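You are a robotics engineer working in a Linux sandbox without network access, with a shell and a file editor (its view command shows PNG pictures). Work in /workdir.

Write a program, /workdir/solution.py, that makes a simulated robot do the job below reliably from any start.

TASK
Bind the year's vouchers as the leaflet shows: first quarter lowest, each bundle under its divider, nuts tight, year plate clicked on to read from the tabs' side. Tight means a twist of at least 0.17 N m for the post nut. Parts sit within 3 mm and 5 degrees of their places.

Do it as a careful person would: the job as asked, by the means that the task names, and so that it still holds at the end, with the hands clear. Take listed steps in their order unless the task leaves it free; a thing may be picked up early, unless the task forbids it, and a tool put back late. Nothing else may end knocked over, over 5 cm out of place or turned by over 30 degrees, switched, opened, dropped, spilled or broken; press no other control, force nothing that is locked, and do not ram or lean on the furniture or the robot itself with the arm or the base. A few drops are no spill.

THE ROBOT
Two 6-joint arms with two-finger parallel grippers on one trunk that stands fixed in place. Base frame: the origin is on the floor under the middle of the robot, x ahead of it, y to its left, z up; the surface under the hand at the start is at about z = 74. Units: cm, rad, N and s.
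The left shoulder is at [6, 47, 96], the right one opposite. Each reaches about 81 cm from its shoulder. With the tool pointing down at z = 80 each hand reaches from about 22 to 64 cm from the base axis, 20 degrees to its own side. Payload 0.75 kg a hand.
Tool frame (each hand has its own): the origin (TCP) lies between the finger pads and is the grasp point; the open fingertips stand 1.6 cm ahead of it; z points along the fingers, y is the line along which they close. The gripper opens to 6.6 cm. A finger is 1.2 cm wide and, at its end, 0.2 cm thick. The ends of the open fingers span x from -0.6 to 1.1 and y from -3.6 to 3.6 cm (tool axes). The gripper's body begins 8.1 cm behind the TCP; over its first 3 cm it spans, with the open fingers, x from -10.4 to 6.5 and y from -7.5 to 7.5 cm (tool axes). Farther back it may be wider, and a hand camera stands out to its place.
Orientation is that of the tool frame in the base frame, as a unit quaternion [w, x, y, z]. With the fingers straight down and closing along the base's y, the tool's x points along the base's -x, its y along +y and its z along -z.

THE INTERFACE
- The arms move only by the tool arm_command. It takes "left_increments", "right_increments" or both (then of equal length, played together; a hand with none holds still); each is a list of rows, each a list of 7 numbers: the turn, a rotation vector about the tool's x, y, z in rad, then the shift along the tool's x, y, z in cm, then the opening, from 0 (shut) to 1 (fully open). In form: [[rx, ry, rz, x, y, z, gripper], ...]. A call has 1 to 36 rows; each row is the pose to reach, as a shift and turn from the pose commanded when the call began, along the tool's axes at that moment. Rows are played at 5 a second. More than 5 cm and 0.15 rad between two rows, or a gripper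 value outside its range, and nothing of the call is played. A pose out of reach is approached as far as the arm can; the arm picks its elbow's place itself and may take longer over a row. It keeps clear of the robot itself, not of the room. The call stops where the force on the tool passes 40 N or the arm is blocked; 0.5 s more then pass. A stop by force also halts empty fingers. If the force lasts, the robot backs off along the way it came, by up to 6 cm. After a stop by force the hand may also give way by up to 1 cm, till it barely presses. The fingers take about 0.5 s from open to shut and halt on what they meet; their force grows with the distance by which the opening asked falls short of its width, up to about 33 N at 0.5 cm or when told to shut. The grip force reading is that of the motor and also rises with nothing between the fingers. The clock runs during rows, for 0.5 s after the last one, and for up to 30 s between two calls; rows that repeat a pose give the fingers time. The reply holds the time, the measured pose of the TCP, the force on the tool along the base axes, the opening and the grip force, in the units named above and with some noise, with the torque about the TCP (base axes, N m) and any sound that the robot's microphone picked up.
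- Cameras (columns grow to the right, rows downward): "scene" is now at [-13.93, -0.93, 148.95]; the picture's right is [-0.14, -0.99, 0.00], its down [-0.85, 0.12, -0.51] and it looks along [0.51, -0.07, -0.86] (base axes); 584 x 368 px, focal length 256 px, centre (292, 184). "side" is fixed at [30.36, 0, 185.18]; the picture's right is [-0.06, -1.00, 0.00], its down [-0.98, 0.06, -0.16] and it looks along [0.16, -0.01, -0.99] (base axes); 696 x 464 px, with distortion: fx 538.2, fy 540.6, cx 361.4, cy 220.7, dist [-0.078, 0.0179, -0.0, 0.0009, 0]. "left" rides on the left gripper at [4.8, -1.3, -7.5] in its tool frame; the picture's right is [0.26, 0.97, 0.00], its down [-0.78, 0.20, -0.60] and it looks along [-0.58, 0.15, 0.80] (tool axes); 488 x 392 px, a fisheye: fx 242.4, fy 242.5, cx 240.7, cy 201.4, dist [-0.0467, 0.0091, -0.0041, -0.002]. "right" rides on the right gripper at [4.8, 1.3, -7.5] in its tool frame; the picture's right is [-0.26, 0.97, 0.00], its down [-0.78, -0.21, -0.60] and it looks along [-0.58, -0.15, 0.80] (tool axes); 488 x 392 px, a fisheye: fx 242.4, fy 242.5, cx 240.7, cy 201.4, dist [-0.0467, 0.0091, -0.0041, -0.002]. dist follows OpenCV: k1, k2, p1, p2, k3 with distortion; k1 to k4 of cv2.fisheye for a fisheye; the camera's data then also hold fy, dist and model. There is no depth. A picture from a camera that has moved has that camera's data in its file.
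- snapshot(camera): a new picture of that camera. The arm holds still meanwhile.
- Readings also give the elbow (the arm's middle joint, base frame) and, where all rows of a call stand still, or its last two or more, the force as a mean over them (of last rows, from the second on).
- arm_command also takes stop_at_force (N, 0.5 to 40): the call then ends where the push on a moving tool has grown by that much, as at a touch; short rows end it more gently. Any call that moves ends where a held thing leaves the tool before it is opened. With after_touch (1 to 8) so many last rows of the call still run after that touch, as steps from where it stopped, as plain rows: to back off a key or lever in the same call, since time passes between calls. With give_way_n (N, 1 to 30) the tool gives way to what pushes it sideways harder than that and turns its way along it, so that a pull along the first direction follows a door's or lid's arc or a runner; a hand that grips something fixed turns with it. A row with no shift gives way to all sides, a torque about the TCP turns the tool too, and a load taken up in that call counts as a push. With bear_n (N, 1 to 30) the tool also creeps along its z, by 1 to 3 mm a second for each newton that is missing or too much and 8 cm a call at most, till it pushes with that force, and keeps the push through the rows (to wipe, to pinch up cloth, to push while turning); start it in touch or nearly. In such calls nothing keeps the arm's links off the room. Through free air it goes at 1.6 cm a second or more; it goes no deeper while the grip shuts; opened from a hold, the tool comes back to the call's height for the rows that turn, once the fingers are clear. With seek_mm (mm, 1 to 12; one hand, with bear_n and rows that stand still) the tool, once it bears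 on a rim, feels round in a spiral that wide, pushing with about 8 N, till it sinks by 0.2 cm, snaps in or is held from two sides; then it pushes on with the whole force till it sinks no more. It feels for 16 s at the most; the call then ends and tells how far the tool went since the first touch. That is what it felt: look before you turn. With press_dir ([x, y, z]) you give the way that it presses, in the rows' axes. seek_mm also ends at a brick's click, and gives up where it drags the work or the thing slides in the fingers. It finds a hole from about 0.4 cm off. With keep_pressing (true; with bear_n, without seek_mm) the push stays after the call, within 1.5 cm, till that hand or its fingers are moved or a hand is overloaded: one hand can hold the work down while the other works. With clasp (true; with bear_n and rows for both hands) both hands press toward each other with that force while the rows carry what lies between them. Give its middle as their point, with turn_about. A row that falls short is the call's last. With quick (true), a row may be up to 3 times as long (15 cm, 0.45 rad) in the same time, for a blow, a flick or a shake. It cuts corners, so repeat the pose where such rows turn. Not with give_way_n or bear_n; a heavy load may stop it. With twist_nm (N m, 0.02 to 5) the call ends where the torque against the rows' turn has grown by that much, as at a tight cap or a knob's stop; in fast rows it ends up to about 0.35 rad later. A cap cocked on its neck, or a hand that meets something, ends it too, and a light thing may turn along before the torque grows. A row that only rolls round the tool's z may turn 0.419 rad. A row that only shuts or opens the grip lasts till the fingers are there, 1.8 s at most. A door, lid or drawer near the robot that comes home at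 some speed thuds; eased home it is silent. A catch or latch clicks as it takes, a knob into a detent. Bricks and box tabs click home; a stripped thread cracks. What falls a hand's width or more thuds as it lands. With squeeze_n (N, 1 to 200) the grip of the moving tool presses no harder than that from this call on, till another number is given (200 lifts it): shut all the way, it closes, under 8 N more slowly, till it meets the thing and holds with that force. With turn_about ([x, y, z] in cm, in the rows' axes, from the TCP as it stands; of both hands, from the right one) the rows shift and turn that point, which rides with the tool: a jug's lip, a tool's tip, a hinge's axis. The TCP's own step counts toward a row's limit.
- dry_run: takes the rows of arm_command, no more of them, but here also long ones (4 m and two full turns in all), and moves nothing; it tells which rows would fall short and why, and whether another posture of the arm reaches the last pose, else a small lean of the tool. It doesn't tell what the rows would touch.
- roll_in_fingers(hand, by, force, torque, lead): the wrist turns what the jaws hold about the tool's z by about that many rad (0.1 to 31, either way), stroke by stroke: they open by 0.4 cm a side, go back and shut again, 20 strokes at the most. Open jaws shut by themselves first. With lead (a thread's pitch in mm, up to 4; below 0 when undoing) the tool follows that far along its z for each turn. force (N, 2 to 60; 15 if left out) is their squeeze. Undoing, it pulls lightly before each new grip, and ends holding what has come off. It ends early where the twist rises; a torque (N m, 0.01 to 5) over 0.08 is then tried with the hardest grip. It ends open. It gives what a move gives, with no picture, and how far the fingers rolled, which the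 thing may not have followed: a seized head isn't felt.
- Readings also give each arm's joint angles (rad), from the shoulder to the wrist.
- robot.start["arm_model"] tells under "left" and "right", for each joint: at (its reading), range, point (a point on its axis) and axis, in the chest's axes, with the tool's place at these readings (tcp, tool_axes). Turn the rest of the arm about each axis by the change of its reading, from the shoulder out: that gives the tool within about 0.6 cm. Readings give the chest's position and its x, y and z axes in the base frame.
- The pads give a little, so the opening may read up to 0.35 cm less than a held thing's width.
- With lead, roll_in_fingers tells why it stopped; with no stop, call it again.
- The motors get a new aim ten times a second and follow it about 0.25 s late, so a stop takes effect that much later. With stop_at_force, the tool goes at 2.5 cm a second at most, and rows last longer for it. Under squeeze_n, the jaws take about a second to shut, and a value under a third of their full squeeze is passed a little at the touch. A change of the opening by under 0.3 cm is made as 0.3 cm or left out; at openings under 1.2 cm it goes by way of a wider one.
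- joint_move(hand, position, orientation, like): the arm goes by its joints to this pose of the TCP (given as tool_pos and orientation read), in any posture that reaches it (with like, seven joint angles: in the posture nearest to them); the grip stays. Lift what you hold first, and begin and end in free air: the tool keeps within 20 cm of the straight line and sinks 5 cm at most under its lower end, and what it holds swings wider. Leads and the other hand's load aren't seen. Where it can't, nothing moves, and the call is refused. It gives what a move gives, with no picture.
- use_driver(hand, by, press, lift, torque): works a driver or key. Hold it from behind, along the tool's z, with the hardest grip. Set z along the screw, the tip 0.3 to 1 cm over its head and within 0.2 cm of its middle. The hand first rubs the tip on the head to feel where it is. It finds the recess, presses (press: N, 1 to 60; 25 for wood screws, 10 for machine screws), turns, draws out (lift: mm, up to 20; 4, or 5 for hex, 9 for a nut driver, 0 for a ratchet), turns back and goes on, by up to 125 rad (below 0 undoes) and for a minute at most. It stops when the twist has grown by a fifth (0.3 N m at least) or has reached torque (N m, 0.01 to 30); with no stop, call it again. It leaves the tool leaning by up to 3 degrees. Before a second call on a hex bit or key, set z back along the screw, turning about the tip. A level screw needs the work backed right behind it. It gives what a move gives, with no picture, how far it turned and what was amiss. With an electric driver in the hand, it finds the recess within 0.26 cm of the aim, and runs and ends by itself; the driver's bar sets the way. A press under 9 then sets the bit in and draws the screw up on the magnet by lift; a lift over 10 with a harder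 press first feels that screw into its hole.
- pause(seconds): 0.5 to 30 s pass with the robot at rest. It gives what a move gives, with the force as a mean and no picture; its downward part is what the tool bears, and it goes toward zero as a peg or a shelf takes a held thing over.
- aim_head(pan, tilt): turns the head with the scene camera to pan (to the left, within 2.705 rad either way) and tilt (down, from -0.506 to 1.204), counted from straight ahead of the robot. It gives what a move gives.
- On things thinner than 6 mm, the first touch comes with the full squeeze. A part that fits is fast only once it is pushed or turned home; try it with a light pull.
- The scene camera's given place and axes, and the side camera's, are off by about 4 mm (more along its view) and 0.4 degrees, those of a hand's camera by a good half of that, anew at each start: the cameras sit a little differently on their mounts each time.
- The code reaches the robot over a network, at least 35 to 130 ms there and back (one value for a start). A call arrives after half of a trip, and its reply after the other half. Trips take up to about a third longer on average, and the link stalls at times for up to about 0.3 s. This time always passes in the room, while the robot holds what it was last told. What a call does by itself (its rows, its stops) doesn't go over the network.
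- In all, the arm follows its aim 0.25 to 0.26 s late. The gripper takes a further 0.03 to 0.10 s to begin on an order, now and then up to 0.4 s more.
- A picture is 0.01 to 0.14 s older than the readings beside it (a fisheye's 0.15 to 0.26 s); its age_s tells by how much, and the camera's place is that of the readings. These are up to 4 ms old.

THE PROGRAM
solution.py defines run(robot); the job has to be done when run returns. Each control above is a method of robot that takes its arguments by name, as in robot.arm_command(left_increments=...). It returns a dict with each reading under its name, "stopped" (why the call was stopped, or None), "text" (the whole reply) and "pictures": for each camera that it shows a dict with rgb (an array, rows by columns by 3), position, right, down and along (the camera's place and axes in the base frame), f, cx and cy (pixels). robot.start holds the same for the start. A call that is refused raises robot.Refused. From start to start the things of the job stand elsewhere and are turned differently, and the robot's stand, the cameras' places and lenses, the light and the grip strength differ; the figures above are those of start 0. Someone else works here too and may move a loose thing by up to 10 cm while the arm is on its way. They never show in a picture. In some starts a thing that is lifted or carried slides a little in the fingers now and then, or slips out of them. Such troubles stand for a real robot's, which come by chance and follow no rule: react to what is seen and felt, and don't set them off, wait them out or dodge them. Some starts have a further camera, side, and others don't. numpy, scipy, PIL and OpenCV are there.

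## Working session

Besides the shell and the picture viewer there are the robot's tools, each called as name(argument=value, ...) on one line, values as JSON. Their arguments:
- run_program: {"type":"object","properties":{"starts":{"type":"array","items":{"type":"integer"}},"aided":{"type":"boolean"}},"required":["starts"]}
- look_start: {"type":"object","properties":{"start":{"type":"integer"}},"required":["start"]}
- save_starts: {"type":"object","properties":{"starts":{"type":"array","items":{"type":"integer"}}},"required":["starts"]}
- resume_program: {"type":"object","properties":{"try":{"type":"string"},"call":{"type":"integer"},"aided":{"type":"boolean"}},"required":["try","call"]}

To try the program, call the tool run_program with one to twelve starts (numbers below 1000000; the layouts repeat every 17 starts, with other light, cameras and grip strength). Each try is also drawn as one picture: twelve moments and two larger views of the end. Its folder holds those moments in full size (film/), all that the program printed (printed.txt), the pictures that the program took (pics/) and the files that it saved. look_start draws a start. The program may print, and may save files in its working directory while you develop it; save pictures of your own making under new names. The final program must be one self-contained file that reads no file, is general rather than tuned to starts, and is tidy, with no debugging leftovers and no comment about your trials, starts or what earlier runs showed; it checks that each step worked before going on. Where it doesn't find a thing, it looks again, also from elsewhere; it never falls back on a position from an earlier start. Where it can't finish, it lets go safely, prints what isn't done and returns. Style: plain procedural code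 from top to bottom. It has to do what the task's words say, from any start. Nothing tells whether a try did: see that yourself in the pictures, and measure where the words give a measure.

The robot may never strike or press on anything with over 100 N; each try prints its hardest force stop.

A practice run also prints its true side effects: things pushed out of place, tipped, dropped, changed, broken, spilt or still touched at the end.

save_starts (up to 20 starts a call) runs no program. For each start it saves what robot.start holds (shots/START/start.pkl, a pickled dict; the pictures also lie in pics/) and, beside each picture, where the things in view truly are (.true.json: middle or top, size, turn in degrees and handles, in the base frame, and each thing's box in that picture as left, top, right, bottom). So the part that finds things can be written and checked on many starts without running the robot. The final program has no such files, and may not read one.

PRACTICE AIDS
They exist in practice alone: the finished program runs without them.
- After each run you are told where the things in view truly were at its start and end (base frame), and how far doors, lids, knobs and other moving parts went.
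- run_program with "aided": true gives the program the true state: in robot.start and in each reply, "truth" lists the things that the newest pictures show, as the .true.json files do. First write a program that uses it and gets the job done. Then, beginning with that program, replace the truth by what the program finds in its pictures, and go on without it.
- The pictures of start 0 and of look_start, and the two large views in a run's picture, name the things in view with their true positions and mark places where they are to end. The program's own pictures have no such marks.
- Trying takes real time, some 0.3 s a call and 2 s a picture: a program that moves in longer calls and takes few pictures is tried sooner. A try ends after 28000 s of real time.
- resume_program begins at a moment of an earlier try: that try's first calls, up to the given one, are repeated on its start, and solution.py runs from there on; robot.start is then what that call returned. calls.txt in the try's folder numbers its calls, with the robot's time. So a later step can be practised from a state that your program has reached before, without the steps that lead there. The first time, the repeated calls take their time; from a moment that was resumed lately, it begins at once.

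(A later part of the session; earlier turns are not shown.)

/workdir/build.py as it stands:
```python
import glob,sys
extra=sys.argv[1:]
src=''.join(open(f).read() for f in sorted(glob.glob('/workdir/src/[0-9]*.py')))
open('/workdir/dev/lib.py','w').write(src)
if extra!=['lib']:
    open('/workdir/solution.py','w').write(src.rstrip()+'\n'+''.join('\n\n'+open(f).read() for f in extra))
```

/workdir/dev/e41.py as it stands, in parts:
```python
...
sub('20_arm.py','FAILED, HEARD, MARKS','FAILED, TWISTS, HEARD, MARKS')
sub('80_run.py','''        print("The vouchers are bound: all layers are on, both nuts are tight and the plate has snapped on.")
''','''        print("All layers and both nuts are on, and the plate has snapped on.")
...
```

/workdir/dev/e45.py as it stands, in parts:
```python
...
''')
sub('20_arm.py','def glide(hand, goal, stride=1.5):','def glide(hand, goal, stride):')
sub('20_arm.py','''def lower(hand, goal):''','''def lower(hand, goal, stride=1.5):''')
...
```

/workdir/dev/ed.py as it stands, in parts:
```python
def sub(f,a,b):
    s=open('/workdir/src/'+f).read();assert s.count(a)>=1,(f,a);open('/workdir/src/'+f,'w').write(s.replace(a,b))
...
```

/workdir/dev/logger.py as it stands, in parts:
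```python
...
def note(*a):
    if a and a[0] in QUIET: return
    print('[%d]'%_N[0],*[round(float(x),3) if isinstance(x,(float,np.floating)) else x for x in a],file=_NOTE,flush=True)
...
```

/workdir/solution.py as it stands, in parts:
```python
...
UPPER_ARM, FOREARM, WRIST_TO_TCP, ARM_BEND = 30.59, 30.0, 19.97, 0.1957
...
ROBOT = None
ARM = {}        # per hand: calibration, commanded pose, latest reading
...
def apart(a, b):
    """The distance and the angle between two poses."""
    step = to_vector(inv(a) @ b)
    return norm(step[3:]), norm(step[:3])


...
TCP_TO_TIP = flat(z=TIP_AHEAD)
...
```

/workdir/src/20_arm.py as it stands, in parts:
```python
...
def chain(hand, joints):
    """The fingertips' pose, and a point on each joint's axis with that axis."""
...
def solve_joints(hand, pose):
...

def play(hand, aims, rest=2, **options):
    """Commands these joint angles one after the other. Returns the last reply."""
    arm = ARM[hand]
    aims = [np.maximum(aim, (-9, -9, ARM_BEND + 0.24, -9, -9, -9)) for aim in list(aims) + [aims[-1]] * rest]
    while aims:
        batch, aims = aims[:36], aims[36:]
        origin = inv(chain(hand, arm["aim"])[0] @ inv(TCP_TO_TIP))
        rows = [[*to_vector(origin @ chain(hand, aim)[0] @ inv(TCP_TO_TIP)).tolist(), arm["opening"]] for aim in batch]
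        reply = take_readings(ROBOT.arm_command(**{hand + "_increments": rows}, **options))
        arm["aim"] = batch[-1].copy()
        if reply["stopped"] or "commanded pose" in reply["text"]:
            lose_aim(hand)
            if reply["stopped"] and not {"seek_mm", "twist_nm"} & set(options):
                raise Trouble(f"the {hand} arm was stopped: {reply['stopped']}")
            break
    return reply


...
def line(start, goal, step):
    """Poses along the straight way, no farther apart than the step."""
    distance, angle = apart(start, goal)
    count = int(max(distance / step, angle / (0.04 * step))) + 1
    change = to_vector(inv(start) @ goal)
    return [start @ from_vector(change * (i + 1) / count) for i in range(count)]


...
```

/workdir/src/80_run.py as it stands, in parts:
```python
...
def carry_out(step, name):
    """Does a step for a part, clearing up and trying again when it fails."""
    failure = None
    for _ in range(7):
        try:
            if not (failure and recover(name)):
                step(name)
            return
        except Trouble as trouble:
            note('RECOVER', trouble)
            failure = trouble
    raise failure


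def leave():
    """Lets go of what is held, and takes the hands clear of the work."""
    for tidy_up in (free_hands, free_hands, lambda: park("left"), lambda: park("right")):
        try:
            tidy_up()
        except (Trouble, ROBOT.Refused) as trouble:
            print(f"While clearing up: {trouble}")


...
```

```bash
cd /workdir && cat src/35_small.py src/40_survey.py
```

```text
# ---------------------------------------------------------------- finding the nuts and the plate

def lettering(scale, blur):
    """The plate's face at so many pixels to the cm, rows along y, with the places of its pixels."""
    face = np.ones((171, 401), np.float32)
    for digit, x in YEAR:
        cv2.polylines(face, [np.round((np.array(DIGITS[digit]) + (x + 2, 0.85)) * 100).astype(np.int32)], False, 0, 19)
    x, y = np.meshgrid(np.arange(-int(2 * scale), int(2 * scale) + 1) / scale, np.arange(-int(0.8 * scale), int(0.8 * scale) + 1) / scale)
    return sample(cv2.GaussianBlur(face, (0, 0), 100 * blur), np.dstack([x + 2, y + 0.85]) * 100), np.dstack([x, y, 0 * x])


def fit_plate(view, pose, slack=LEVEL):
    """Lays the lettering on the picture; poses are in the camera's frame. Returns the pose and the likeness."""
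    grey, pixel = cv2.GaussianBlur(view["rgb"].mean(2), (0, 0), 0.5), norm(pose[:3, 3]) / view["picture"]["f"]
    face, points = lettering(14, np.hypot(0.03, pixel))
    x, y = np.meshgrid(*(np.arange(-(size // 2) - 12, size // 2 + 13) / 14 for size in face.shape[::-1]))
    score = cv2.matchTemplate(sample(grey, project(view, apply(pose, np.dstack([x, y, 0 * x])))), face, cv2.TM_CCOEFF_NORMED)
    pose = first = pose @ flat(*(np.array(cv2.minMaxLoc(score)[3]) - 12) / 14)
    hold, likeness = np.diag(0.25 / np.array(slack) ** 2), 0.0
    for _ in range(10):
        shown = sample(view["open"], project(view, apply(pose, points))) > 0.9
        if shown.mean() < 0.3:
            return first, 0.0
        values, *moved = (sample(grey, project(view, apply(pose @ from_vector(step), points)))[shown]
                          for step in np.vstack([np.zeros(6), np.diag([0.03] * 3 + [0.05] * 3), -np.diag([0.03] * 3 + [0.05] * 3)]))
        slopes = (np.array(moved[:6]) - moved[6:]).T / ([0.06] * 3 + [0.1] * 3) * face[shown].std() / (values.std() + 1)
        terms = np.c_[slopes, values, np.ones(shown.sum()), points[shown][:, 0] * values]
        normal, drift = terms.T @ terms, np.r_[hold @ to_vector(inv(first) @ pose), 0, 0, 0]
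        normal[:6, :6] += hold
        step = np.linalg.lstsq(normal, terms.T @ face[shown] - drift, rcond=None)[0]
        pose, likeness = pose @ from_vector(np.clip(step[:6], -0.15, 0.15)), np.corrcoef(values, face[shown])[0, 1]
    return pose, likeness


def find_plate(view, centre, half, z):
    """The plate's pose near this point and height, or None."""
    scale, camera = 7, camera_pose(view)
    pixels, steps = plan_view(view, flat(*centre, z), half + 2.5, scale)
    grey = sample(cv2.GaussianBlur(view["rgb"].mean(2), (0, 0), 0.6), pixels)
    plain = (norm(view["tones"][..., 1:], axis=2) < 0.11) * view["open"]
    plain = cv2.blur(sample(plain.astype(np.float32), pixels), (13, 13))
    face, matches, middle = lettering(scale, 0.11)[0], [], (len(steps) - 1) / 2
    for yaw in np.radians(np.arange(0, 360, 9)):
        spin = cv2.getRotationMatrix2D((middle, middle), np.degrees(yaw), 1)
        score = cv2.matchTemplate(cv2.warpAffine(grey, spin, grey.shape), face, cv2.TM_CCOEFF_NORMED)
        i0, j0 = face.shape[0] // 2, face.shape[1] // 2
        _, best, _, (j, i) = cv2.minMaxLoc(score * (cv2.warpAffine(plain, spin, grey.shape)[i0:-i0, j0:-j0] > 0.4))
        matches.append((best, flat(*centre, z, yaw) @ flat(steps[j + j0], steps[i + i0])))
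    slack = LEVEL if z < REST else (0.03, 0.03, 2, 10, 10, 0.4)
    fits = [fit_plate(view, inv(camera) @ guess, slack) for score, guess in sorted(matches, key=lambda match: -match[0])[:5] if score > 0.4]
    pose, likeness = max(fits, key=lambda one: one[1], default=(None, 0))
    return levelled(camera @ pose) if likeness > 0.8 else None


def fit_nut(view, pose, slack=LEVEL):
    """Fits a nut's rim and hole; poses are in the camera's frame."""
    edges = np.vstack([circle(0, 0, 0, 1.22, "metal", depth=1.3 * (slack == LEVEL), count=32), circle(0, 0, 0, 0.36, "metal", -1)])
    result = fit(view, pose, edges, (2.9, 2.5, 2, 1.5, 1.25), (slack[0], slack[1], 0.001, *slack[3:]))
    return dict(result, found=result["found"] * (result["seen"] > 0.3))


def has_nut_face(view, pose):
    """Whether there is an even disc, greyer all round than what lies beside it, with a dark hole."""
    rings = project(view, apply(pose, [circle(0, 0, 0, radius, "metal", count=24)[:, :3] for radius in (0.7, 0.85, 1.0, 1.6, 1.8, 2.0)]))
    light, red, blue = np.moveaxis(sample(view["tones"], rings), 2, 0)
    sheen = ((blue - red)[:3].mean(0) - (blue - red)[3:].mean(0)) * sample(view["open"], rings)[3]
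    return light[:3].std() < 0.12 and np.percentile(sheen, 25) > 0.05 and hole_depth(view, pose, 0.85) > 0.2


def find_nuts(view, centre, half, z):
    """The poses of the nuts that lie free near this point and height."""
    scale, camera = 7, camera_pose(view)
    pixels, steps = plan_view(view, flat(*centre, z), half + 2.5, scale)
    light, red, blue = np.moveaxis(sample(view["tones"], pixels), 2, 0)
    radii = np.hypot(*np.mgrid[-17:18, -17:18]) / scale

    def mean(image, inner, outer):
        ring = ((radii >= inner) & (radii < outer)).astype(np.float32)
        return cv2.filter2D(image.astype(np.float32), -1, ring / ring.sum())

    hole = mean(light, 0.55, 1.1) - mean(light, 0, 0.3)
    sheen = mean(blue - red, 0.45, 1.1) - mean(blue - red, 1.5, 2.4)
    free = (mean(np.hypot(red, blue) < 0.1, 1.5, 2.4) > 0.55 - (z > REST + 2)) * (mean(np.hypot(red, blue) < 0.3, 0.5, 1.1) > 0.9)
    score = np.minimum(hole / 0.12, sheen / 0.03) * free * (mean(sample(view["open"], pixels), 0, 1.3) > 0.9)
    score, nuts = score * (hole > 0) * np.clip(hole, 0, 1) ** 0.5 * (score > 1), []
    for _ in range(6):
        _, best, _, (j, i) = cv2.minMaxLoc(score)
        nut = best > 0 and fit_nut(view, inv(camera) @ flat(centre[0] + steps[j], centre[1] + steps[i], z))
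        if nut and nut["found"] > 0.44 and has_nut_face(view, nut["pose"]):
            nuts.append(levelled(camera @ nut["pose"]))
        cv2.circle(score, (j, i), 2 * scale, 0, -1)
    return nuts


# ---------------------------------------------------------------- keeping track of the parts

def seat(name):
    """Where a part belongs, in the back's frame."""
    if name in NUTS:
        return flat(*POSTS[NUTS.index(name)], seat("bar")[2, 3] + SIZE[name][2])
    if name == "plate":
        return flat(0, STUD_Y, seat("cover")[2, 3] + SIZE[name][2])
    layers = LAYERS[:LAYERS.index(name) + 1] if name in LAYERS else []
    return flat(0, POSTS[0][1] * (name == "bar"), sum(SIZE[layer][2] for layer in layers))


def stack_height():
    return sum(SIZE[name][2] for name in STACK if name in LAYERS)


def corners_of(name, margin=0.0):
    length, width, thick = SIZE[name]
    low, side = -3.95 if "divider" in name else -width / 2, -1 if name in FLIPPED else 1
    return np.array([(x, side * y, z) for x in (-length / 2 - margin, length / 2 + margin) for y in (low - margin, width / 2 + margin)
                     for z in (0, -thick)])


def covers(name, point, margin):
    corners, local = corners_of(name, margin), apply(inv(PLACE[name]), point)
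    return (corners.min(0)[:2] < local[:2]).all() and (local[:2] < corners.max(0)[:2]).all()


def on_binder(name):
    """Whether a nut or the plate was last seen on its peg."""
    offset = (PLACE[name] - PLACE["back"] @ seat(name))[:3, 3] if name in PLACE else np.ones(3)
    return norm(offset[:2]) < 0.4 and abs(offset[2]) < (1.2 if name in NUTS else 0.42)


def behind_stack(view, point):
    """Whether the stack stands between the camera and this point."""
    ray = camera_pose(view)[:3, 3] - point
    return any(covers("back", point + ray * (z - point[2]) / ray[2], 0) for z in np.arange(point[2], TABLE + stack_height(), 0.5))


def loose_nuts(view, centre, half):
    """The nuts that the picture shows on the table or the cover, without the holes and letters of other parts."""
    others = [name for name in PLACE if name not in NUTS and name not in STACK]
    nuts = [pose for pose in find_nuts(view, centre, half, TABLE + 1.3) if gap_to_leaflet(pose[:3, 3]) > -1
            and not any(covers(name, pose[:3, 3], 0.2) for name in others) and not behind_stack(view, pose[:3, 3])]
    if "cover" in STACK:
        cover = PLACE["back"] @ seat("cover")
        nuts += [pose for pose in find_nuts(view, cover[:2, 3], 7, cover[2, 3] + 1.3) if covers("back", pose[:3, 3], 0)
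                 and (norm(apply(inv(cover), pose[:3, 3])[:2] - POSTS, axis=1) > [2.2 if name in STACK else 1.2 for name in NUTS]).all()]
    return nuts


def middle_of(view):
    camera = camera_pose(view)
    return camera[:2, 3] + 12 * camera[:2, 2]


def lookout(hand, radius, bearing, z, twist, lean):
    bearing, twist = -SIDE[hand] * bearing, -SIDE[hand] * twist
    place = SHOULDER[hand] + radius * turn(2, bearing)[:, 0]
    return flat(place[0], place[1], z) @ pointing_down(bearing + twist, lean)


def use(hand):
    """Gets the other hand out of the way."""
    park(HANDS[1 - HANDS.index(hand)])


def find_leaflet(picture):
    """The middle of the foot of the white board that stands behind the work."""
    x, y = np.meshgrid(np.arange(58, 98, 0.5), np.arange(-58, 58, 0.5), indexing="ij")
    rays = (np.dstack([x, y, 0 * x + TABLE]) - picture["position"]) @ np.transpose([picture[axis] for axis in ("right", "down", "along")])
    logs = np.log(8 + sample(picture["rgb"].astype(np.float32), rays[..., :2] / rays[..., 2:] * picture["f"] + (picture["cx"], picture["cy"])))
    blue, light = logs[..., 2] - logs[..., 0], logs.mean(2)
    white = np.clip((blue - np.median(blue[:20])) / 0.15, 0, 1) * (light > np.median(light[:20]) - 0.4)
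    pattern = np.full((20, int(2 * LEAFLET_WIDTH) + 16), -0.7, np.float32)
    pattern[8:, 8:-8] = 1
    _, _, _, (j, i) = cv2.minMaxLoc(cv2.matchTemplate(white, pattern, cv2.TM_CCORR))
    return x[i + 8, 0], y[0, j + pattern.shape[1] // 2]


def survey():
    """Looks over the table with the head and each hand, calibrates the arms and notes where things are."""
    for hand in HANDS:
        park(hand)
    ROBOT.aim_head(pan=0.0, tilt=0.8)
    LEAFLET[:] = *find_leaflet(ROBOT.snapshot(camera="scene")["pictures"]["scene"]), 0.0
    nuts, tops = [], {name: resting_height(name) for name in ["back"] + LAYERS[:-1]}
    for hand in HANDS:
        views = []
        for spot in LOOKOUTS:
            use(hand)
            travel(hand, lookout(hand, *spot))
            views.append(look(hand))
        find_mount(views)
        for view in views:
            for name, sighting in search(view, tops, middle_of(view), 22).items():
                add_sighting(sighting, 6, tops[name])
            calibrate(4)
        calibrate(6)
        for mark in sorted(MARKS, key=lambda mark: len(mark["sightings"])):
            PLACE[mark["name"]] = mark["pose"]
        for view in views:
            for name in {"bar", "plate"} - set(PLACE):
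                if (pose := sight(view, name, middle_of(view), 20)) is not None:
                    PLACE[name] = pose
        nuts += [pose for view in views for pose in loose_nuts(view, middle_of(view), 18)]
    for name in NUTS:
        nuts = [pose for pose in nuts if not any(covers(other, pose[:3, 3], 0.5) for other in PLACE)]
        if nuts:
            PLACE[name] = max(nuts, key=lambda pose: sum(apart(pose, other)[0] < 1.5 for other in nuts))
    for name in set(tops) - set(PLACE):
        locate(name)
    RESTS.extend(at_height(PLACE[name], REST) for name in tops if PLACE[name][2, 3] - SIZE[name][2] > REST - 0.4)


def sight_flat(view, name, guess, centre, half):
    """A flat part's pose, at the guess or else around the centre. None if the picture doesn't show it."""
    camera = camera_pose(view)
    sighting = fit_part(view, name, inv(camera) @ guess, name != "bar", FLOATING if name == "bar" else LOOSE)
    for top in (guess[2, 3], TABLE + SIZE[name][2])[:1 + (name == "bar")]:
        sighting = sighting or search(view, {name: top}, centre, half).get(name)
    if name in STRAYS and (sighting is None or sighting["found"] < 0.9):
        sighting = max(filter(None, (sighting, hunt(view, name, centre, half))), key=lambda one: one["found"], default=None)
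    if sighting is None:
        return None
    (FLIPPED.add if sighting["flipped"] else FLIPPED.discard)(name)
    pose = seen_pose(sighting)
    if tilt_of(pose) > 0.04:
        level = fit_part(view, name, inv(camera) @ levelled(pose, guess[2, 3]), slack=LEVEL[:5] + (0.3,))
        margin = 0.3 if name == "back" else 0.02 if name in STRAYS else 0.08
        return levelled(seen_pose(level)) if level and level["found"] > sighting["found"] - margin else pose
    if name not in STRAYS | {"bar"} and sighting["found"] > 0.85:
        add_sighting(sighting)
        calibrate()
    return levelled(seen_pose(sighting))


def posts_fit(view, back):
    """Whether this pose of the back puts the posts where they were, or else where the picture shows them."""
    tips = [(*post, POST_HEIGHT) for post in POSTS]
    if norm(apply(back, tips) - apply(PLACE["back"], tips), axis=1).max() < 0.6 or "bar" in STACK:
        return True
    return find_posts(view, back, POSTS, stack_height() + 1.5) is not None


def sight(view, name, centre=None, half=14):
    """Where the picture shows a resting part, at its last place or around the centre. None if it doesn't."""
    last = PLACE[name] if name in PLACE else flat(*centre, resting_height(name))
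    centre = last[:2, 3] if centre is None else centre
    if name == "plate":
        pose = find_plate(view, centre, half, resting_height(name))
        if pose is None and "cover" in STACK:
            pose = find_plate(view, PLACE["back"][:2, 3], 7, (PLACE["back"] @ seat(name))[2, 3] + 0.25)
        return pose
    if name in NUTS:
        twins = [PLACE[other] for other in NUTS if other != name and other in PLACE and other not in STACK]
        nuts = [pose for pose in loose_nuts(view, centre, half) if all(norm((pose - twin)[:2, 3]) > 1.5 for twin in twins)]
        return min(nuts, key=lambda pose: apart(pose, last)[0], default=None)
    if name == "back" and STACK:
        top = [layer for layer in STACK if layer in LAYERS[:-1]][-1]
        pose = sight_flat(view, top, last @ seat(top), centre, half)
        back = None if pose is None else levelled(pose @ inv(seat(top)), last[2, 3])
        return back if back is not None and posts_fit(view, back) else None
    return sight_flat(view, name, last, centre, half)


def overlook(hand, point, z):
    """A pose from which the hand's camera looks down on this point."""
    bearing = np.arctan2(*(point - SHOULDER[hand][:2])[::-1])
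    return within_reach(hand, flat(*point, z, bearing) @ flat(x=-1.5) @ pointing_down())


def look_for(name, point):
    """Looks down on this point with the hand of its side. Returns the part's pose, or None."""
    hand = "left" if point[1] > 0 else "right"
    use(hand)
    rise(hand)
    set_grip(hand, FULL_OPENING)
    travel(hand, overlook(hand, point, 88))
    view = look(hand)
    return sight(view, name, middle_of(view), 18)


def locate(name, hint=None):
    """Looks for a part: first where it was last, then over the whole table, nearest places first.

    What is seen from afar is looked at again from above, and counts only as a last resort if it isn't seen then.
    """
    hint = (PLACE[name] if name in PLACE else PLACE.get(hint, flat(50)))[:2, 3]
    points, doubtful = [np.array([x, y]) for x in (29, 46, 63) for y in range(-56, 57, 14)], []
    for point in [hint] + sorted(points, key=lambda point: norm(point - hint)):
        pose = look_for(name, point)
        if pose is not None and norm(pose[:2, 3] - point) > 7:
            doubtful.append(pose)
            PLACE[name] = pose
            pose = look_for(name, pose[:2, 3])
        if pose is not None:
            PLACE[name] = pose
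            return
        if sum(norm((other - doubtful[-1])[:2, 3]) < 2 for other in doubtful) > 1:
            return
        STRAYS.update({name} & set(PLACE))
    if not doubtful:
        raise Trouble(f"the {name} is nowhere to be seen")
```

```bash
cd /workdir/dev && cat ed.py && python3 - <<'E'
from ed import *
sub('20_arm.py','''def play(hand, aims, rest=2, **options):
    """Commands these joint angles one after the other. Returns the last reply."""
    arm = ARM[hand]
    aims = [np.maximum(aim, (-9, -9, ARM_BEND + 0.24, -9, -9, -9)) for aim in list(aims) + [aims[-1]] * rest]
''','''def in_rows(hand, aims):
    """The aims, with others put between any two that are too far apart for one row."""
    rows = [ARM[hand]["aim"]]
    for aim in aims:
        start, goal = chain(hand, rows[-1])[0], chain(hand, aim)[0]
        distance, angle = apart(start @ inv(TCP_TO_TIP), goal @ inv(TCP_TO_TIP))
        if (distance > 4.9 or angle > 0.147) and norm((aim - rows[-1])[:5]) > 1e-6:
            rows += [solve_joints(hand, pose) for pose in line(start, goal, 3)[:-1]]
        rows.append(aim)
    return rows[1:]


def play(hand, aims, rest=2, **options):
    """Commands these joint angles one after the other. Returns the last reply."""
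    arm = ARM[hand]
    aims = in_rows(hand, [np.maximum(aim, (-9, -9, ARM_BEND + 0.24, -9, -9, -9)) for aim in list(aims) + [aims[-1]] * rest])
''')
sub('80_run.py','''        except Trouble as trouble:
            note('RECOVER', trouble)''','''        except (Trouble, ROBOT.Refused) as trouble:
            note('RECOVER', trouble)''')
E
cd .. && cat dev/full.py && python3 build.py dev/logger.py dev/full.py && python3 -c "import ast;ast.parse(open('solution.py').read())"
```

```text
def sub(f,a,b):
    s=open('/workdir/src/'+f).read();assert s.count(a)>=1,(f,a);open('/workdir/src/'+f,'w').write(s.replace(a,b))
def cut(f,a,b,new):
    s=open('/workdir/src/'+f).read();i=s.index(a);j=len(s) if b is None else s.index(b,i);open('/workdir/src/'+f,'w').write(s[:i]+new+s[j:])
_run=run
def run(robot): logged(_run,robot)
```

```bash
cd /workdir && grep -n "def in_rows" src/20_arm.py solution.py && grep -n "except (Trouble, ROBOT.Refused)" solution.py && tail -3 solution.py && ls runs | tail -3
```

```text
src/20_arm.py:108:def in_rows(hand, aims):
solution.py:267:def in_rows(hand, aims):
2121:        except (Trouble, ROBOT.Refused) as trouble:
2132:        except (Trouble, ROBOT.Refused) as trouble:

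_run=run
def run(robot): logged(_run,robot)
033_start44
033_start50
033_start53
```

run_program(starts=[20,23,26,30,31,46], aided=true)

```text
start 20: the program ran to its end; ended at 1954 s after 1013 calls; force stops 0; side effects: none; picture: runs/034_start20/film.png
truly, at the start (base frame, cm): binder back middle [42.2, -11.9, 78.1], turned -94.0 degrees; red voucher bundle middle [36.2, -27.4, 74.5], turned 6.0 degrees; first quarter divider middle [45.7, 14.6, 75.3], turned 179.0 degrees; yellow voucher bundle middle [61.0, -31.3, 74.7], turned 177.0 degrees; second quarter divider middle [66.6, 11.1, 75.3], turned -170.0 degrees; green voucher bundle middle [54.7, -65.8, 74.5], turned -115.0 degrees; third quarter divider middle [45.5, 4.4, 75.3], turned 179.0 degrees; blue voucher bundle middle [42.6, -48.0, 74.6], turned 147.0 degrees; fourth quarter divider middle [46.0, 24.8, 75.3], turned 179.0 degrees; binder cover middle [64.9, 20.4, 75.6], turned -170.0 degrees; clamp bar middle [63.7, 27.5, 75.4], turned -170.0 degrees; post nut middle [59.4, -15.7, 74.6], turned 36.0 degrees; post nut middle [66.9, -14.1, 74.6], turned -14.0 degrees; year plate middle [66.0, -21.9, 74.4], turned -179.0 degrees; long card rest middle [45.7, 14.0, 74.6], turned -91.0 degrees; short card rest middle [65.4, 17.4, 74.6], turned -80.0 degrees
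truly, at the end (base frame, cm): binder back middle [29.6, -0.5, 78.1], turned 85.0 degrees; red voucher bundle middle [29.6, -0.6, 75.0], turned 85.0 degrees; first quarter divider middle [30.1, -0.5, 75.7], turned 85.0 degrees; yellow voucher bundle middle [29.6, -0.6, 76.5], turned 85.0 degrees; second quarter divider middle [30.1, -0.6, 77.2], turned 85.0 degrees; green voucher bundle middle [29.7, -0.5, 77.8], turned 85.0 degrees; third quarter divider middle [30.1, -0.7, 78.4], turned 84.0 degrees; blue voucher bundle middle [29.6, -0.6, 79.2], turned 84.0 degrees; fourth quarter divider middle [30.1, -0.6, 79.9], turned 85.0 degrees; binder cover middle [29.7, -0.5, 80.5], turned 85.0 degrees; clamp bar middle [27.9, -0.4, 80.6], turned 85.0 degrees; post nut middle [27.5, -3.9, 81.6], turned -68.0 degrees; post nut middle [28.2, 3.1, 81.5], turned 126.0 degrees; year plate middle [31.0, -0.6, 80.9], turned 85.0 degrees; long card rest middle [45.7, 14.0, 74.6], turned -91.0 degrees
All layers and both nuts are on, and the plate has snapped on.
The first nut took 0.19 N m.
The second nut took 0.19 N m.

start 23: the program ran to its end; ended at 2070 s after 992 calls; force stops 0; side effects: none; picture: runs/034_start23/film.png
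truly, at the start (base frame, cm): binder back middle [48.6, 8.8, 78.1], turned 14.0 degrees; red voucher bundle middle [54.3, -12.0, 74.5], turned 52.0 degrees; first quarter divider middle [39.2, 35.2, 75.3], turned -171.0 degrees; yellow voucher bundle middle [34.7, -14.8, 74.7], turned 111.0 degrees; second quarter divider middle [64.8, 28.6, 75.3], turned 169.0 degrees; green voucher bundle middle [66.0, 9.1, 74.5], turned 128.0 degrees; third quarter divider middle [40.7, 25.1, 75.3], turned -171.0 degrees; blue voucher bundle middle [36.8, -29.0, 74.6], turned -18.0 degrees; fourth quarter divider middle [37.6, 45.3, 75.3], turned -171.0 degrees; binder cover middle [66.7, 37.8, 75.6], turned 169.0 degrees; clamp bar middle [68.1, 44.9, 75.4], turned 169.0 degrees; post nut middle [53.2, -0.5, 74.6], turned -28.0 degrees; post nut middle [62.6, -30.8, 74.6], turned 92.0 degrees; year plate middle [72.4, -24.2, 74.4], turned 106.0 degrees; long card rest middle [39.2, 34.7, 74.6], turned -81.0 degrees; short card rest middle [66.1, 34.9, 74.6], turned -101.0 degrees
truly, at the end (base frame, cm): binder back middle [26.5, 3.8, 78.1], turned 78.0 degrees; red voucher bundle middle [26.5, 3.8, 75.0], turned 78.0 degrees; first quarter divider middle [27.2, 3.7, 75.7], turned 78.0 degrees; yellow voucher bundle middle [26.6, 3.7, 76.5], turned 78.0 degrees; second quarter divider middle [27.1, 3.7, 77.3], turned 78.0 degrees; green voucher bundle middle [26.6, 3.8, 77.8], turned 78.0 degrees; third quarter divider middle [27.1, 3.7, 78.4], turned 78.0 degrees; blue voucher bundle middle [26.6, 3.8, 79.2], turned 78.0 degrees; fourth quarter divider middle [27.1, 3.7, 79.9], turned 78.0 degrees; binder cover middle [26.5, 3.9, 80.5], turned 78.0 degrees; clamp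 bar middle [24.8, 4.1, 80.7], turned 78.0 degrees; post nut middle [24.0, 0.8, 81.6], turned -140.0 degrees; post nut middle [25.5, 7.6, 81.5], turned -44.0 degrees; year plate middle [27.8, 3.6, 80.9], turned 79.0 degrees; long card rest middle [39.2, 34.7, 74.6], turned -81.0 degrees; short card rest middle [66.1, 34.9, 74.6], turned -102.0 degrees
All layers and both nuts are on, and the plate has snapped on.
The first nut took 0.24 N m.
The second nut took 0.18 N m.

start 26: the program ran to its end; ended at 1653 s after 820 calls; force stops 0; side effects: none; picture: runs/034_start26/film.png
truly, at the start (base frame, cm): binder back middle [42.2, -10.1, 78.1], turned 169.0 degrees; red voucher bundle middle [45.6, -44.3, 74.5], turned -3.0 degrees; first quarter divider middle [45.6, 14.0, 75.3], turned 168.0 degrees; yellow voucher bundle middle [59.9, -18.0, 74.7], turned 1.0 degrees; second quarter divider middle [64.6, 7.4, 75.3], turned -179.0 degrees; green voucher bundle middle [62.4, -45.6, 74.5], turned -166.0 degrees; third quarter divider middle [43.4, 4.0, 75.3], turned 168.0 degrees; blue voucher bundle middle [42.5, -32.2, 74.6], turned -1.0 degrees; fourth quarter divider middle [47.7, 23.9, 75.3], turned 168.0 degrees; binder cover middle [64.4, 16.8, 75.6], turned -179.0 degrees; clamp bar middle [64.3, 24.0, 75.4], turned -179.0 degrees; post nut middle [77.0, -45.7, 74.6], turned 158.0 degrees; post nut middle [57.0, -26.0, 74.6], turned -161.0 degrees; year plate middle [66.6, -55.8, 74.4], turned -160.0 degrees; long card rest middle [45.4, 13.4, 74.6], turned -102.0 degrees; short card rest middle [64.5, 13.8, 74.6], turned -89.0 degrees
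truly, at the end (base frame, cm): binder back middle [27.3, -1.9, 78.1], turned 83.0 degrees; red voucher bundle middle [27.3, -2.0, 75.0], turned 83.0 degrees; first quarter divider middle [27.9, -2.0, 75.7], turned 83.0 degrees; yellow voucher bundle middle [27.2, -1.9, 76.5], turned 83.0 degrees; second quarter divider middle [27.8, -2.0, 77.2], turned 83.0 degrees; green voucher bundle middle [27.4, -2.0, 77.8], turned 83.0 degrees; third quarter divider middle [27.8, -2.0, 78.4], turned 82.0 degrees; blue voucher bundle middle [27.3, -2.0, 79.2], turned 83.0 degrees; fourth quarter divider middle [27.8, -1.9, 79.9], turned 83.0 degrees; binder cover middle [27.3, -1.9, 80.5], turned 83.0 degrees; clamp bar middle [25.6, -1.7, 80.6], turned 83.0 degrees; post nut middle [26.0, 1.8, 81.5], turned -64.0 degrees; post nut middle [25.1, -5.2, 81.5], turned 82.0 degrees; year plate middle [28.6, -2.1, 80.9], turned 83.0 degrees; long card rest middle [45.4, 13.4, 74.6], turned -102.0 degrees
All layers and both nuts are on, and the plate has snapped on.
The first nut took 0.28 N m.
The second nut took 0.21 N m.

start 30: the program ran to its end; ended at 1853 s after 932 calls; force stops 0; side effects: none; picture: runs/034_start30/film.png
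truly, at the start (base frame, cm): binder back middle [36.5, -12.5, 78.1], turned -43.0 degrees; red voucher bundle middle [52.2, -52.0, 74.5], turned -152.0 degrees; first quarter divider middle [40.7, 15.4, 75.3], turned -168.0 degrees; yellow voucher bundle middle [65.1, -13.0, 74.7], turned -70.0 degrees; second quarter divider middle [64.6, 10.6, 75.3], turned 164.0 degrees; green voucher bundle middle [62.7, -39.5, 74.5], turned 14.0 degrees; third quarter divider middle [42.8, 5.4, 75.3], turned -168.0 degrees; blue voucher bundle middle [36.9, -31.2, 74.6], turned -30.0 degrees; fourth quarter divider middle [38.6, 25.4, 75.3], turned -168.0 degrees; binder cover middle [67.2, 19.7, 75.6], turned 164.0 degrees; clamp bar middle [69.2, 26.6, 75.4], turned 164.0 degrees; post nut middle [51.4, -37.2, 74.6], turned 129.0 degrees; post nut middle [54.9, -26.8, 74.6], turned 152.0 degrees; year plate middle [73.9, -53.2, 74.4], turned -46.0 degrees; long card rest middle [40.8, 14.9, 74.6], turned -78.0 degrees; short card rest middle [66.4, 16.8, 74.6], turned -106.0 degrees
truly, at the end (base frame, cm): binder back middle [25.9, -0.6, 78.1], turned 75.0 degrees; red voucher bundle middle [25.8, -0.7, 75.0], turned 75.0 degrees; first quarter divider middle [26.3, -0.8, 75.7], turned 75.0 degrees; yellow voucher bundle middle [25.8, -0.7, 76.5], turned 75.0 degrees; second quarter divider middle [26.4, -0.9, 77.2], turned 74.0 degrees; green voucher bundle middle [25.9, -0.7, 77.8], turned 74.0 degrees; third quarter divider middle [26.4, -0.8, 78.4], turned 75.0 degrees; blue voucher bundle middle [25.8, -0.6, 79.2], turned 75.0 degrees; fourth quarter divider middle [26.3, -0.8, 79.9], turned 75.0 degrees; binder cover middle [25.9, -0.7, 80.5], turned 75.0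 degrees; clamp bar middle [24.1, -0.2, 80.6], turned 75.0 degrees; post nut middle [25.0, 3.2, 81.5], turned -27.0 degrees; post nut middle [23.2, -3.5, 81.5], turned 30.0 degrees; year plate middle [27.2, -1.0, 80.9], turned 75.0 degrees; long card rest middle [40.8, 14.9, 74.6], turned -78.0 degrees
All layers and both nuts are on, and the plate has snapped on.
The first nut took 0.22 N m.
The second nut took 0.20 N m.

start 31: the program ran to its end; ended at 1826 s after 894 calls; force stops 0; side effects: none; picture: runs/034_start31/film.png
truly, at the start (base frame, cm): binder back middle [39.0, -7.1, 78.1], turned 81.0 degrees; red voucher bundle middle [66.4, -44.4, 74.5], turned 24.0 degrees; first quarter divider middle [45.8, 17.2, 75.3], turned -177.0 degrees; yellow voucher bundle middle [62.9, -14.4, 74.7], turned 160.0 degrees; second quarter divider middle [64.0, 12.0, 75.3], turned 174.0 degrees; green voucher bundle middle [60.2, -2.3, 74.5], turned 1.0 degrees; third quarter divider middle [46.4, 7.0, 75.3], turned -177.0 degrees; blue voucher bundle middle [37.6, -28.3, 74.6], turned 6.0 degrees; fourth quarter divider middle [45.3, 27.4, 75.3], turned -177.0 degrees; binder cover middle [65.0, 21.4, 75.6], turned 174.0 degrees; clamp bar middle [65.7, 28.5, 75.4], turned 174.0 degrees; post nut middle [45.0, -40.9, 74.6], turned 142.0 degrees; post nut middle [61.6, -32.1, 74.6], turned -54.0 degrees; year plate middle [48.8, -29.8, 74.4], turned -59.0 degrees; long card rest middle [45.9, 16.6, 74.6], turned -87.0 degrees; short card rest middle [64.6, 18.4, 74.6], turned -96.0 degrees
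truly, at the end (base frame, cm): binder back middle [28.4, -2.0, 78.1], turned 81.0 degrees; red voucher bundle middle [28.3, -2.0, 75.0], turned 81.0 degrees; first quarter divider middle [29.0, -2.0, 75.7], turned 81.0 degrees; yellow voucher bundle middle [28.4, -2.0, 76.5], turned 81.0 degrees; second quarter divider middle [28.9, -2.0, 77.2], turned 81.0 degrees; green voucher bundle middle [28.4, -2.0, 77.8], turned 81.0 degrees; third quarter divider middle [29.0, -2.0, 78.4], turned 81.0 degrees; blue voucher bundle middle [28.4, -2.0, 79.2], turned 81.0 degrees; fourth quarter divider middle [28.9, -2.1, 79.9], turned 81.0 degrees; binder cover middle [28.4, -1.9, 80.5], turned 81.0 degrees; clamp bar middle [26.6, -1.7, 80.6], turned 81.0 degrees; post nut middle [26.0, -5.1, 81.6], turned 63.0 degrees; post nut middle [27.1, 1.8, 81.5], turned 154.0 degrees; year plate middle [29.6, -2.1, 80.9], turned 81.0 degrees; long card rest middle [45.9, 16.7, 74.6], turned -87.0 degrees
All layers and both nuts are on, and the plate has snapped on.
The first nut took 0.22 N m.
The second nut took 0.27 N m.

start 46: the program ran to its end; ended at 1842 s after 918 calls; force stops 0; side effects: none; picture: runs/034_start46/film.png
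truly, at the start (base frame, cm): binder back middle [44.1, 18.7, 78.1], turned 8.0 degrees; red voucher bundle middle [32.1, -12.9, 74.5], turned 86.0 degrees; first quarter divider middle [42.8, 41.6, 75.3], turned 174.0 degrees; yellow voucher bundle middle [46.6, 1.2, 74.7], turned 15.0 degrees; second quarter divider middle [64.2, 36.9, 75.3], turned -179.0 degrees; green voucher bundle middle [65.3, 7.6, 74.5], turned -131.0 degrees; third quarter divider middle [41.7, 31.5, 75.3], turned 174.0 degrees; blue voucher bundle middle [44.7, -12.2, 74.6], turned 9.0 degrees; fourth quarter divider middle [44.0, 51.7, 75.3], turned 174.0 degrees; binder cover middle [64.0, 46.4, 75.6], turned -179.0 degrees; clamp bar middle [63.8, 53.6, 75.4], turned -179.0 degrees; post nut middle [67.5, -27.8, 74.6], turned 51.0 degrees; post nut middle [51.1, -27.0, 74.6], turned -47.0 degrees; year plate middle [64.0, -11.5, 74.4], turned -138.0 degrees; long card rest middle [42.8, 41.1, 74.6], turned -96.0 degrees
truly, at the end (base frame, cm): binder back middle [28.6, 4.7, 78.1], turned 87.0 degrees; red voucher bundle middle [28.5, 4.7, 75.0], turned 87.0 degrees; first quarter divider middle [29.2, 4.6, 75.7], turned 86.0 degrees; yellow voucher bundle middle [28.6, 4.7, 76.5], turned 87.0 degrees; second quarter divider middle [29.1, 4.7, 77.2], turned 87.0 degrees; green voucher bundle middle [28.6, 4.7, 77.8], turned 87.0 degrees; third quarter divider middle [29.2, 4.7, 78.4], turned 87.0 degrees; blue voucher bundle middle [28.6, 4.7, 79.2], turned 87.0 degrees; fourth quarter divider middle [29.2, 4.7, 79.9], turned 87.0 degrees; binder cover middle [28.6, 4.7, 80.5], turned 87.0 degrees; clamp bar middle [26.8, 4.8, 80.6], turned 87.0 degrees; post nut middle [26.6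, 1.3, 81.6], turned -58.0 degrees; post nut middle [27.0, 8.3, 81.5], turned 110.0 degrees; year plate middle [29.9, 4.7, 80.9], turned 87.0 degrees; long card rest middle [42.8, 41.1, 74.6], turned -96.0 degrees; short card rest middle [64.0, 43.4, 74.6], turned -89.0 degrees
All layers and both nuts are on, and the plate has snapped on.
The first nut took 0.19 N m.
The second nut took 0.29 N m.
```

```bash
cd /workdir && cat dev/nt.sh && cd dev && ./nt.sh '034' 0 'hover\|pegs\| in \|grip \|fast\|slow\|seated\|DONE\|CHECK\|down \[\|take .* True\|torque grew\|press \|plate \[\|seek\|put_down' | cut -c1-200 | head -120
```

```text
#!/bin/bash
# nt.sh pattern [from-call]
for d in /workdir/runs/$1; do echo "== $(basename $d)"; grep '^\[' $d/notes.txt | awk -v a=${2:-0} '{n=substr($1,2)+0; if(n>=a)print}' | grep -v "${3:-XXXX}" | sed 's/np.float64//g; s/  */ /g; s/\[ /[/g; s/the right arm was stopped: //; s/the left arm was stopped: //; s/; the commanded pose is now the measured one//' | cut -c1-150; done
== 034grep: /workdir/runs/034/notes.txt: No such file or directory
```

```bash
cd /workdir/dev && ./nt.sh '034*' 0 'hover\|pegs\| in \|grip \|fast\|slow\|seated\|DONE\|CHECK\|down \[\|take .* True\|torque grew\|press \|plate \[\|seek\|put_down' | cut -c1-170 | head -120; sed -n 1,400p /workdir/runs/034_start20/printed.txt | head
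```

```text
== 034_start20
[667] twist 0.19
[686] locate second nut [66.91 -13.79 75.3 -0. 0. ] None
[929] twist 0.19
[1013] END t=3398 cpu=45
== 034_start23
[136] take right yellow bundle lean 0.00 off 0.4 False 6.6 [28.88 -13.15 75.49 111.23 0. ]
[141] take right yellow bundle lean 0.00 off 0.4 False 6.6 [26.81 -12.52 75.56 114.17 0. ]
[455] locate bar [68.67 44.77 75.59 168.55 0. ] ([68.1, 44.9, 75.4], 169.0, 0)
[488] locate bar [62.76 30.72 75.24 138.87 4.76] ([62.4, 30.8, 75.4], 140.0, 8)
[524] home 0.707 [0.5 -0.6 3.8]
[525] home 0.706 [-0.2 1.3 9.1]
[526] home 0.706 [-0.6 1.2 9. ]
[686] twist 0.24
[909] twist 0.18
[992] END t=3310 cpu=45
== 034_start26
[442] take right first nut lean 0.00 off 0.0 False 6.59 [50.66 -25.43 75.29 0. 0. ]
[582] twist 0.28
[763] twist 0.215
[820] END t=3050 cpu=38
== 034_start30
[147] home 1.864 [-0.2 0.4 1.4]
[148] home -0.026 [-1.8 -3.5 12.8]
[169] drag right yellow bundle [-12. 0.] [54.28 -13.51 75.39 -70.31 0. ]
[231] RECOVER the yellow divider has left the fingers
[244] locate yellow divider [33.15 2.06 76.1 79.72 29.47] ([33.3, 1.9, 75.7], 81.0, 29)
[311] locate green bundle [55.43 -42.22 74.99 12.84 0. ] ([55.2, -42.2, 74.5], 13.0, 0)
[311] take right green bundle lean 0.15 off 0.4 False 6.57 [55.43 -42.22 74.99 12.84 0. ]
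[692] twist 0.225
[863] twist 0.2
[932] END t=3485 cpu=47
== 034_start31
[257] locate green bundle [57.53 -3.49 74.93 -0.16 0. ] ([57.2, -3.9, 74.5], 0.0, 0)
[257] drag left green bundle [-3.64 -2.65] [57.53 -3.49 74.93 -0.16 0. ]
[485] locate bar [65.84 29.11 75.83 -5.76 0. ] ([65.7, 28.5, 75.4], 174.0, 0)
[521] home 0.776 [-0.1 0.1 4.5]
[522] home 0.777 [0.1 0.7 8. ]
[523] home 0.776 [0.4 0.4 9.6]
[527] RECOVER the bar is not seen on the stack
[675] twist 0.22
[834] twist 0.27
[894] END t=2825 cpu=41
== 034_start46
[214] drag left green bundle [-7.94 10.92] [57.21 17.8 75.09 -123.06 0. ]
[633] twist 0.19
[814] twist 0.295
[829] take right plate lean 0.60 off -0.3 False 6.56 [62.72 -5.88 74.9 -139.23 0. ]
[918] END t=3320 cpu=45
All layers and both nuts are on, and the plate has snapped on.
The first nut took 0.19 N m.
The second nut took 0.19 N m.
```

View /workdir/runs/034_start23/film.png

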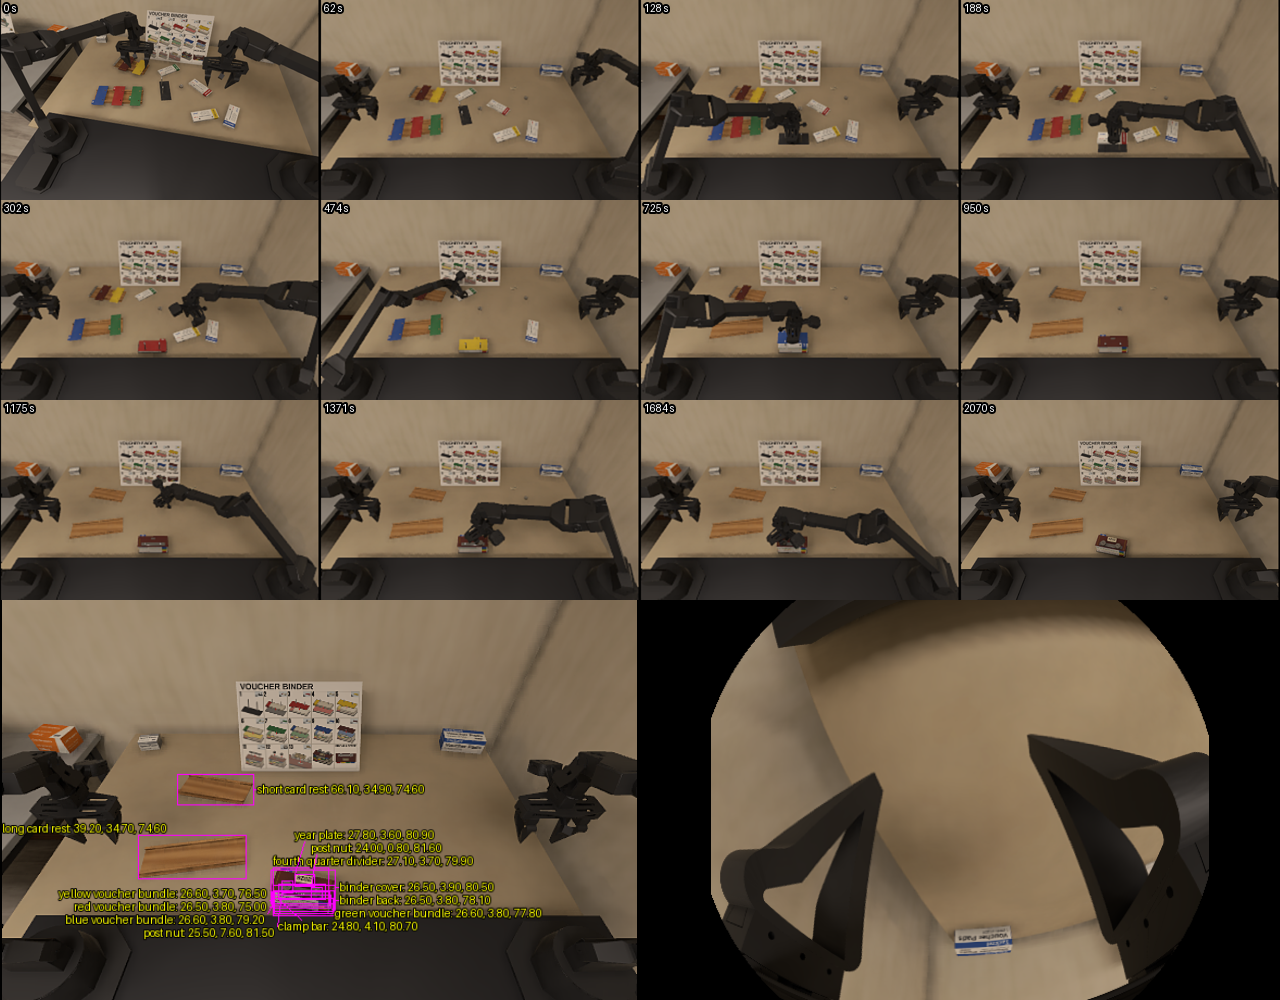

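```bash
cd /workdir/dev && ./nt.sh '034_start23' 440 | awk '{n=substr($1,2)+0; if(n<535)print}' | cut -c1-170; ./nt.sh '034_start31' 480 | awk '{n=substr($1,2)+0; if(n<540)print}' | cut -c1-170;  ./nt.sh '034_start30' 135 | awk '{n=substr($1,2)+0; if(n<160)print}' | cut -c1-170
```

```text
== 034_start23
[455] locate bar [68.67 44.77 75.59 168.55 0. ] ([68.1, 44.9, 75.4], 169.0, 0)
[474] take left bar lean 0.30 off -0.4 True 1.51 [68.55 44.8 75.72 168.36 0. ]
[477] STOPPED arm_command stopped in row 12 (left hand): the held thing left the tool
[477] RECOVER stopped in row 12 (left hand): the held thing left the tool
[485] seated bar None
[488] locate bar [62.76 30.72 75.24 138.87 4.76] ([62.4, 30.8, 75.4], 140.0, 8)
[500] take left bar lean 0.15 off -0.4 True 1.51 [62.73 30.68 75.51 139.33 6.46]
[504] pegs bar 0 [0.82 0.77 0.95 1. ] [0.04 -0.33 -1.34 0.36]
[508] hover 0.043 0.007 0.055
[510] in 0.026 0.013 [0.8 -0.9 1. ] 0.885
[511] down [-2.3 4.9 14.5] [-0.04 -0.14 -0.06 -2.43 -0.75 -5.82]
[516] seated bar [0. 0. 0.03 -0.99 0.8 7.03]
[524] home 0.707 [0.5 -0.6 3.8]
[525] home 0.706 [-0.2 1.3 9.1]
[526] home 0.706 [-0.6 1.2 9. ]
[530] seated bar [0. 0. 179.02 -1.17 0.07 3.45]
[530] DONE bar ([25.5, 3.0, 80.7], 91.0, 0) ([27.3, 3.1, 78.1], 90.0, 0)
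[530] CHECKPOINT bar t=1523
== 034_start31
[485] locate bar [65.84 29.11 75.83 -5.76 0. ] ([65.7, 28.5, 75.4], 174.0, 0)
[497] take left bar lean 0.30 off 0.4 True 1.51 [65.85 29.11 75.74 -5.73 0. ]
[501] pegs bar 0 [0.68 0.66 0.76 1. ] [-0.65 -0.42 -0.16 -0.01]
[505] hover 0.048 0.006 0.056
[507] in 0.01 0.004 [0.7 -0.1 3.9] 0.882
[508] down [-1.5 6.8 14.3] [0.16 -0.09 -0.12 -3.27 0.94 -6.85]
[513] seated bar [0. 0. -0.12 -0.38 -0.2 11.13]
[521] home 0.776 [-0.1 0.1 4.5]
[522] home 0.777 [0.1 0.7 8. ]
[523] home 0.776 [0.4 0.4 9.6]
[527] seated bar [0. 0. 0.69 -0.56 -0.08 3.68]
[527] RECOVER the bar is not seen on the stack
[536] seated bar [0. 0. 0.77 -1.8 0.49 1.66]
[536] DONE bar ([27.3, -2.3, 80.7], 89.0, 0) ([29.0, -2.3, 78.1], 89.0, 0)
[536] CHECKPOINT bar t=1538
== 034_start30
[140] seated red divider [25.73 -0.04 -0.06 -0.76 1.83 37.98]
[147] home 1.864 [-0.2 0.4 1.4]
[148] home -0.026 [-1.8 -3.5 12.8]
[152] seated red divider [0. 0. -0.08 -1.11 0.7 -1.53]
[152] DONE red divider ([28.1, -1.7, 75.7], 90.0, 0) ([27.6, -1.7, 78.1], 90.0, 0)
[152] CHECKPOINT red divider t=494
```

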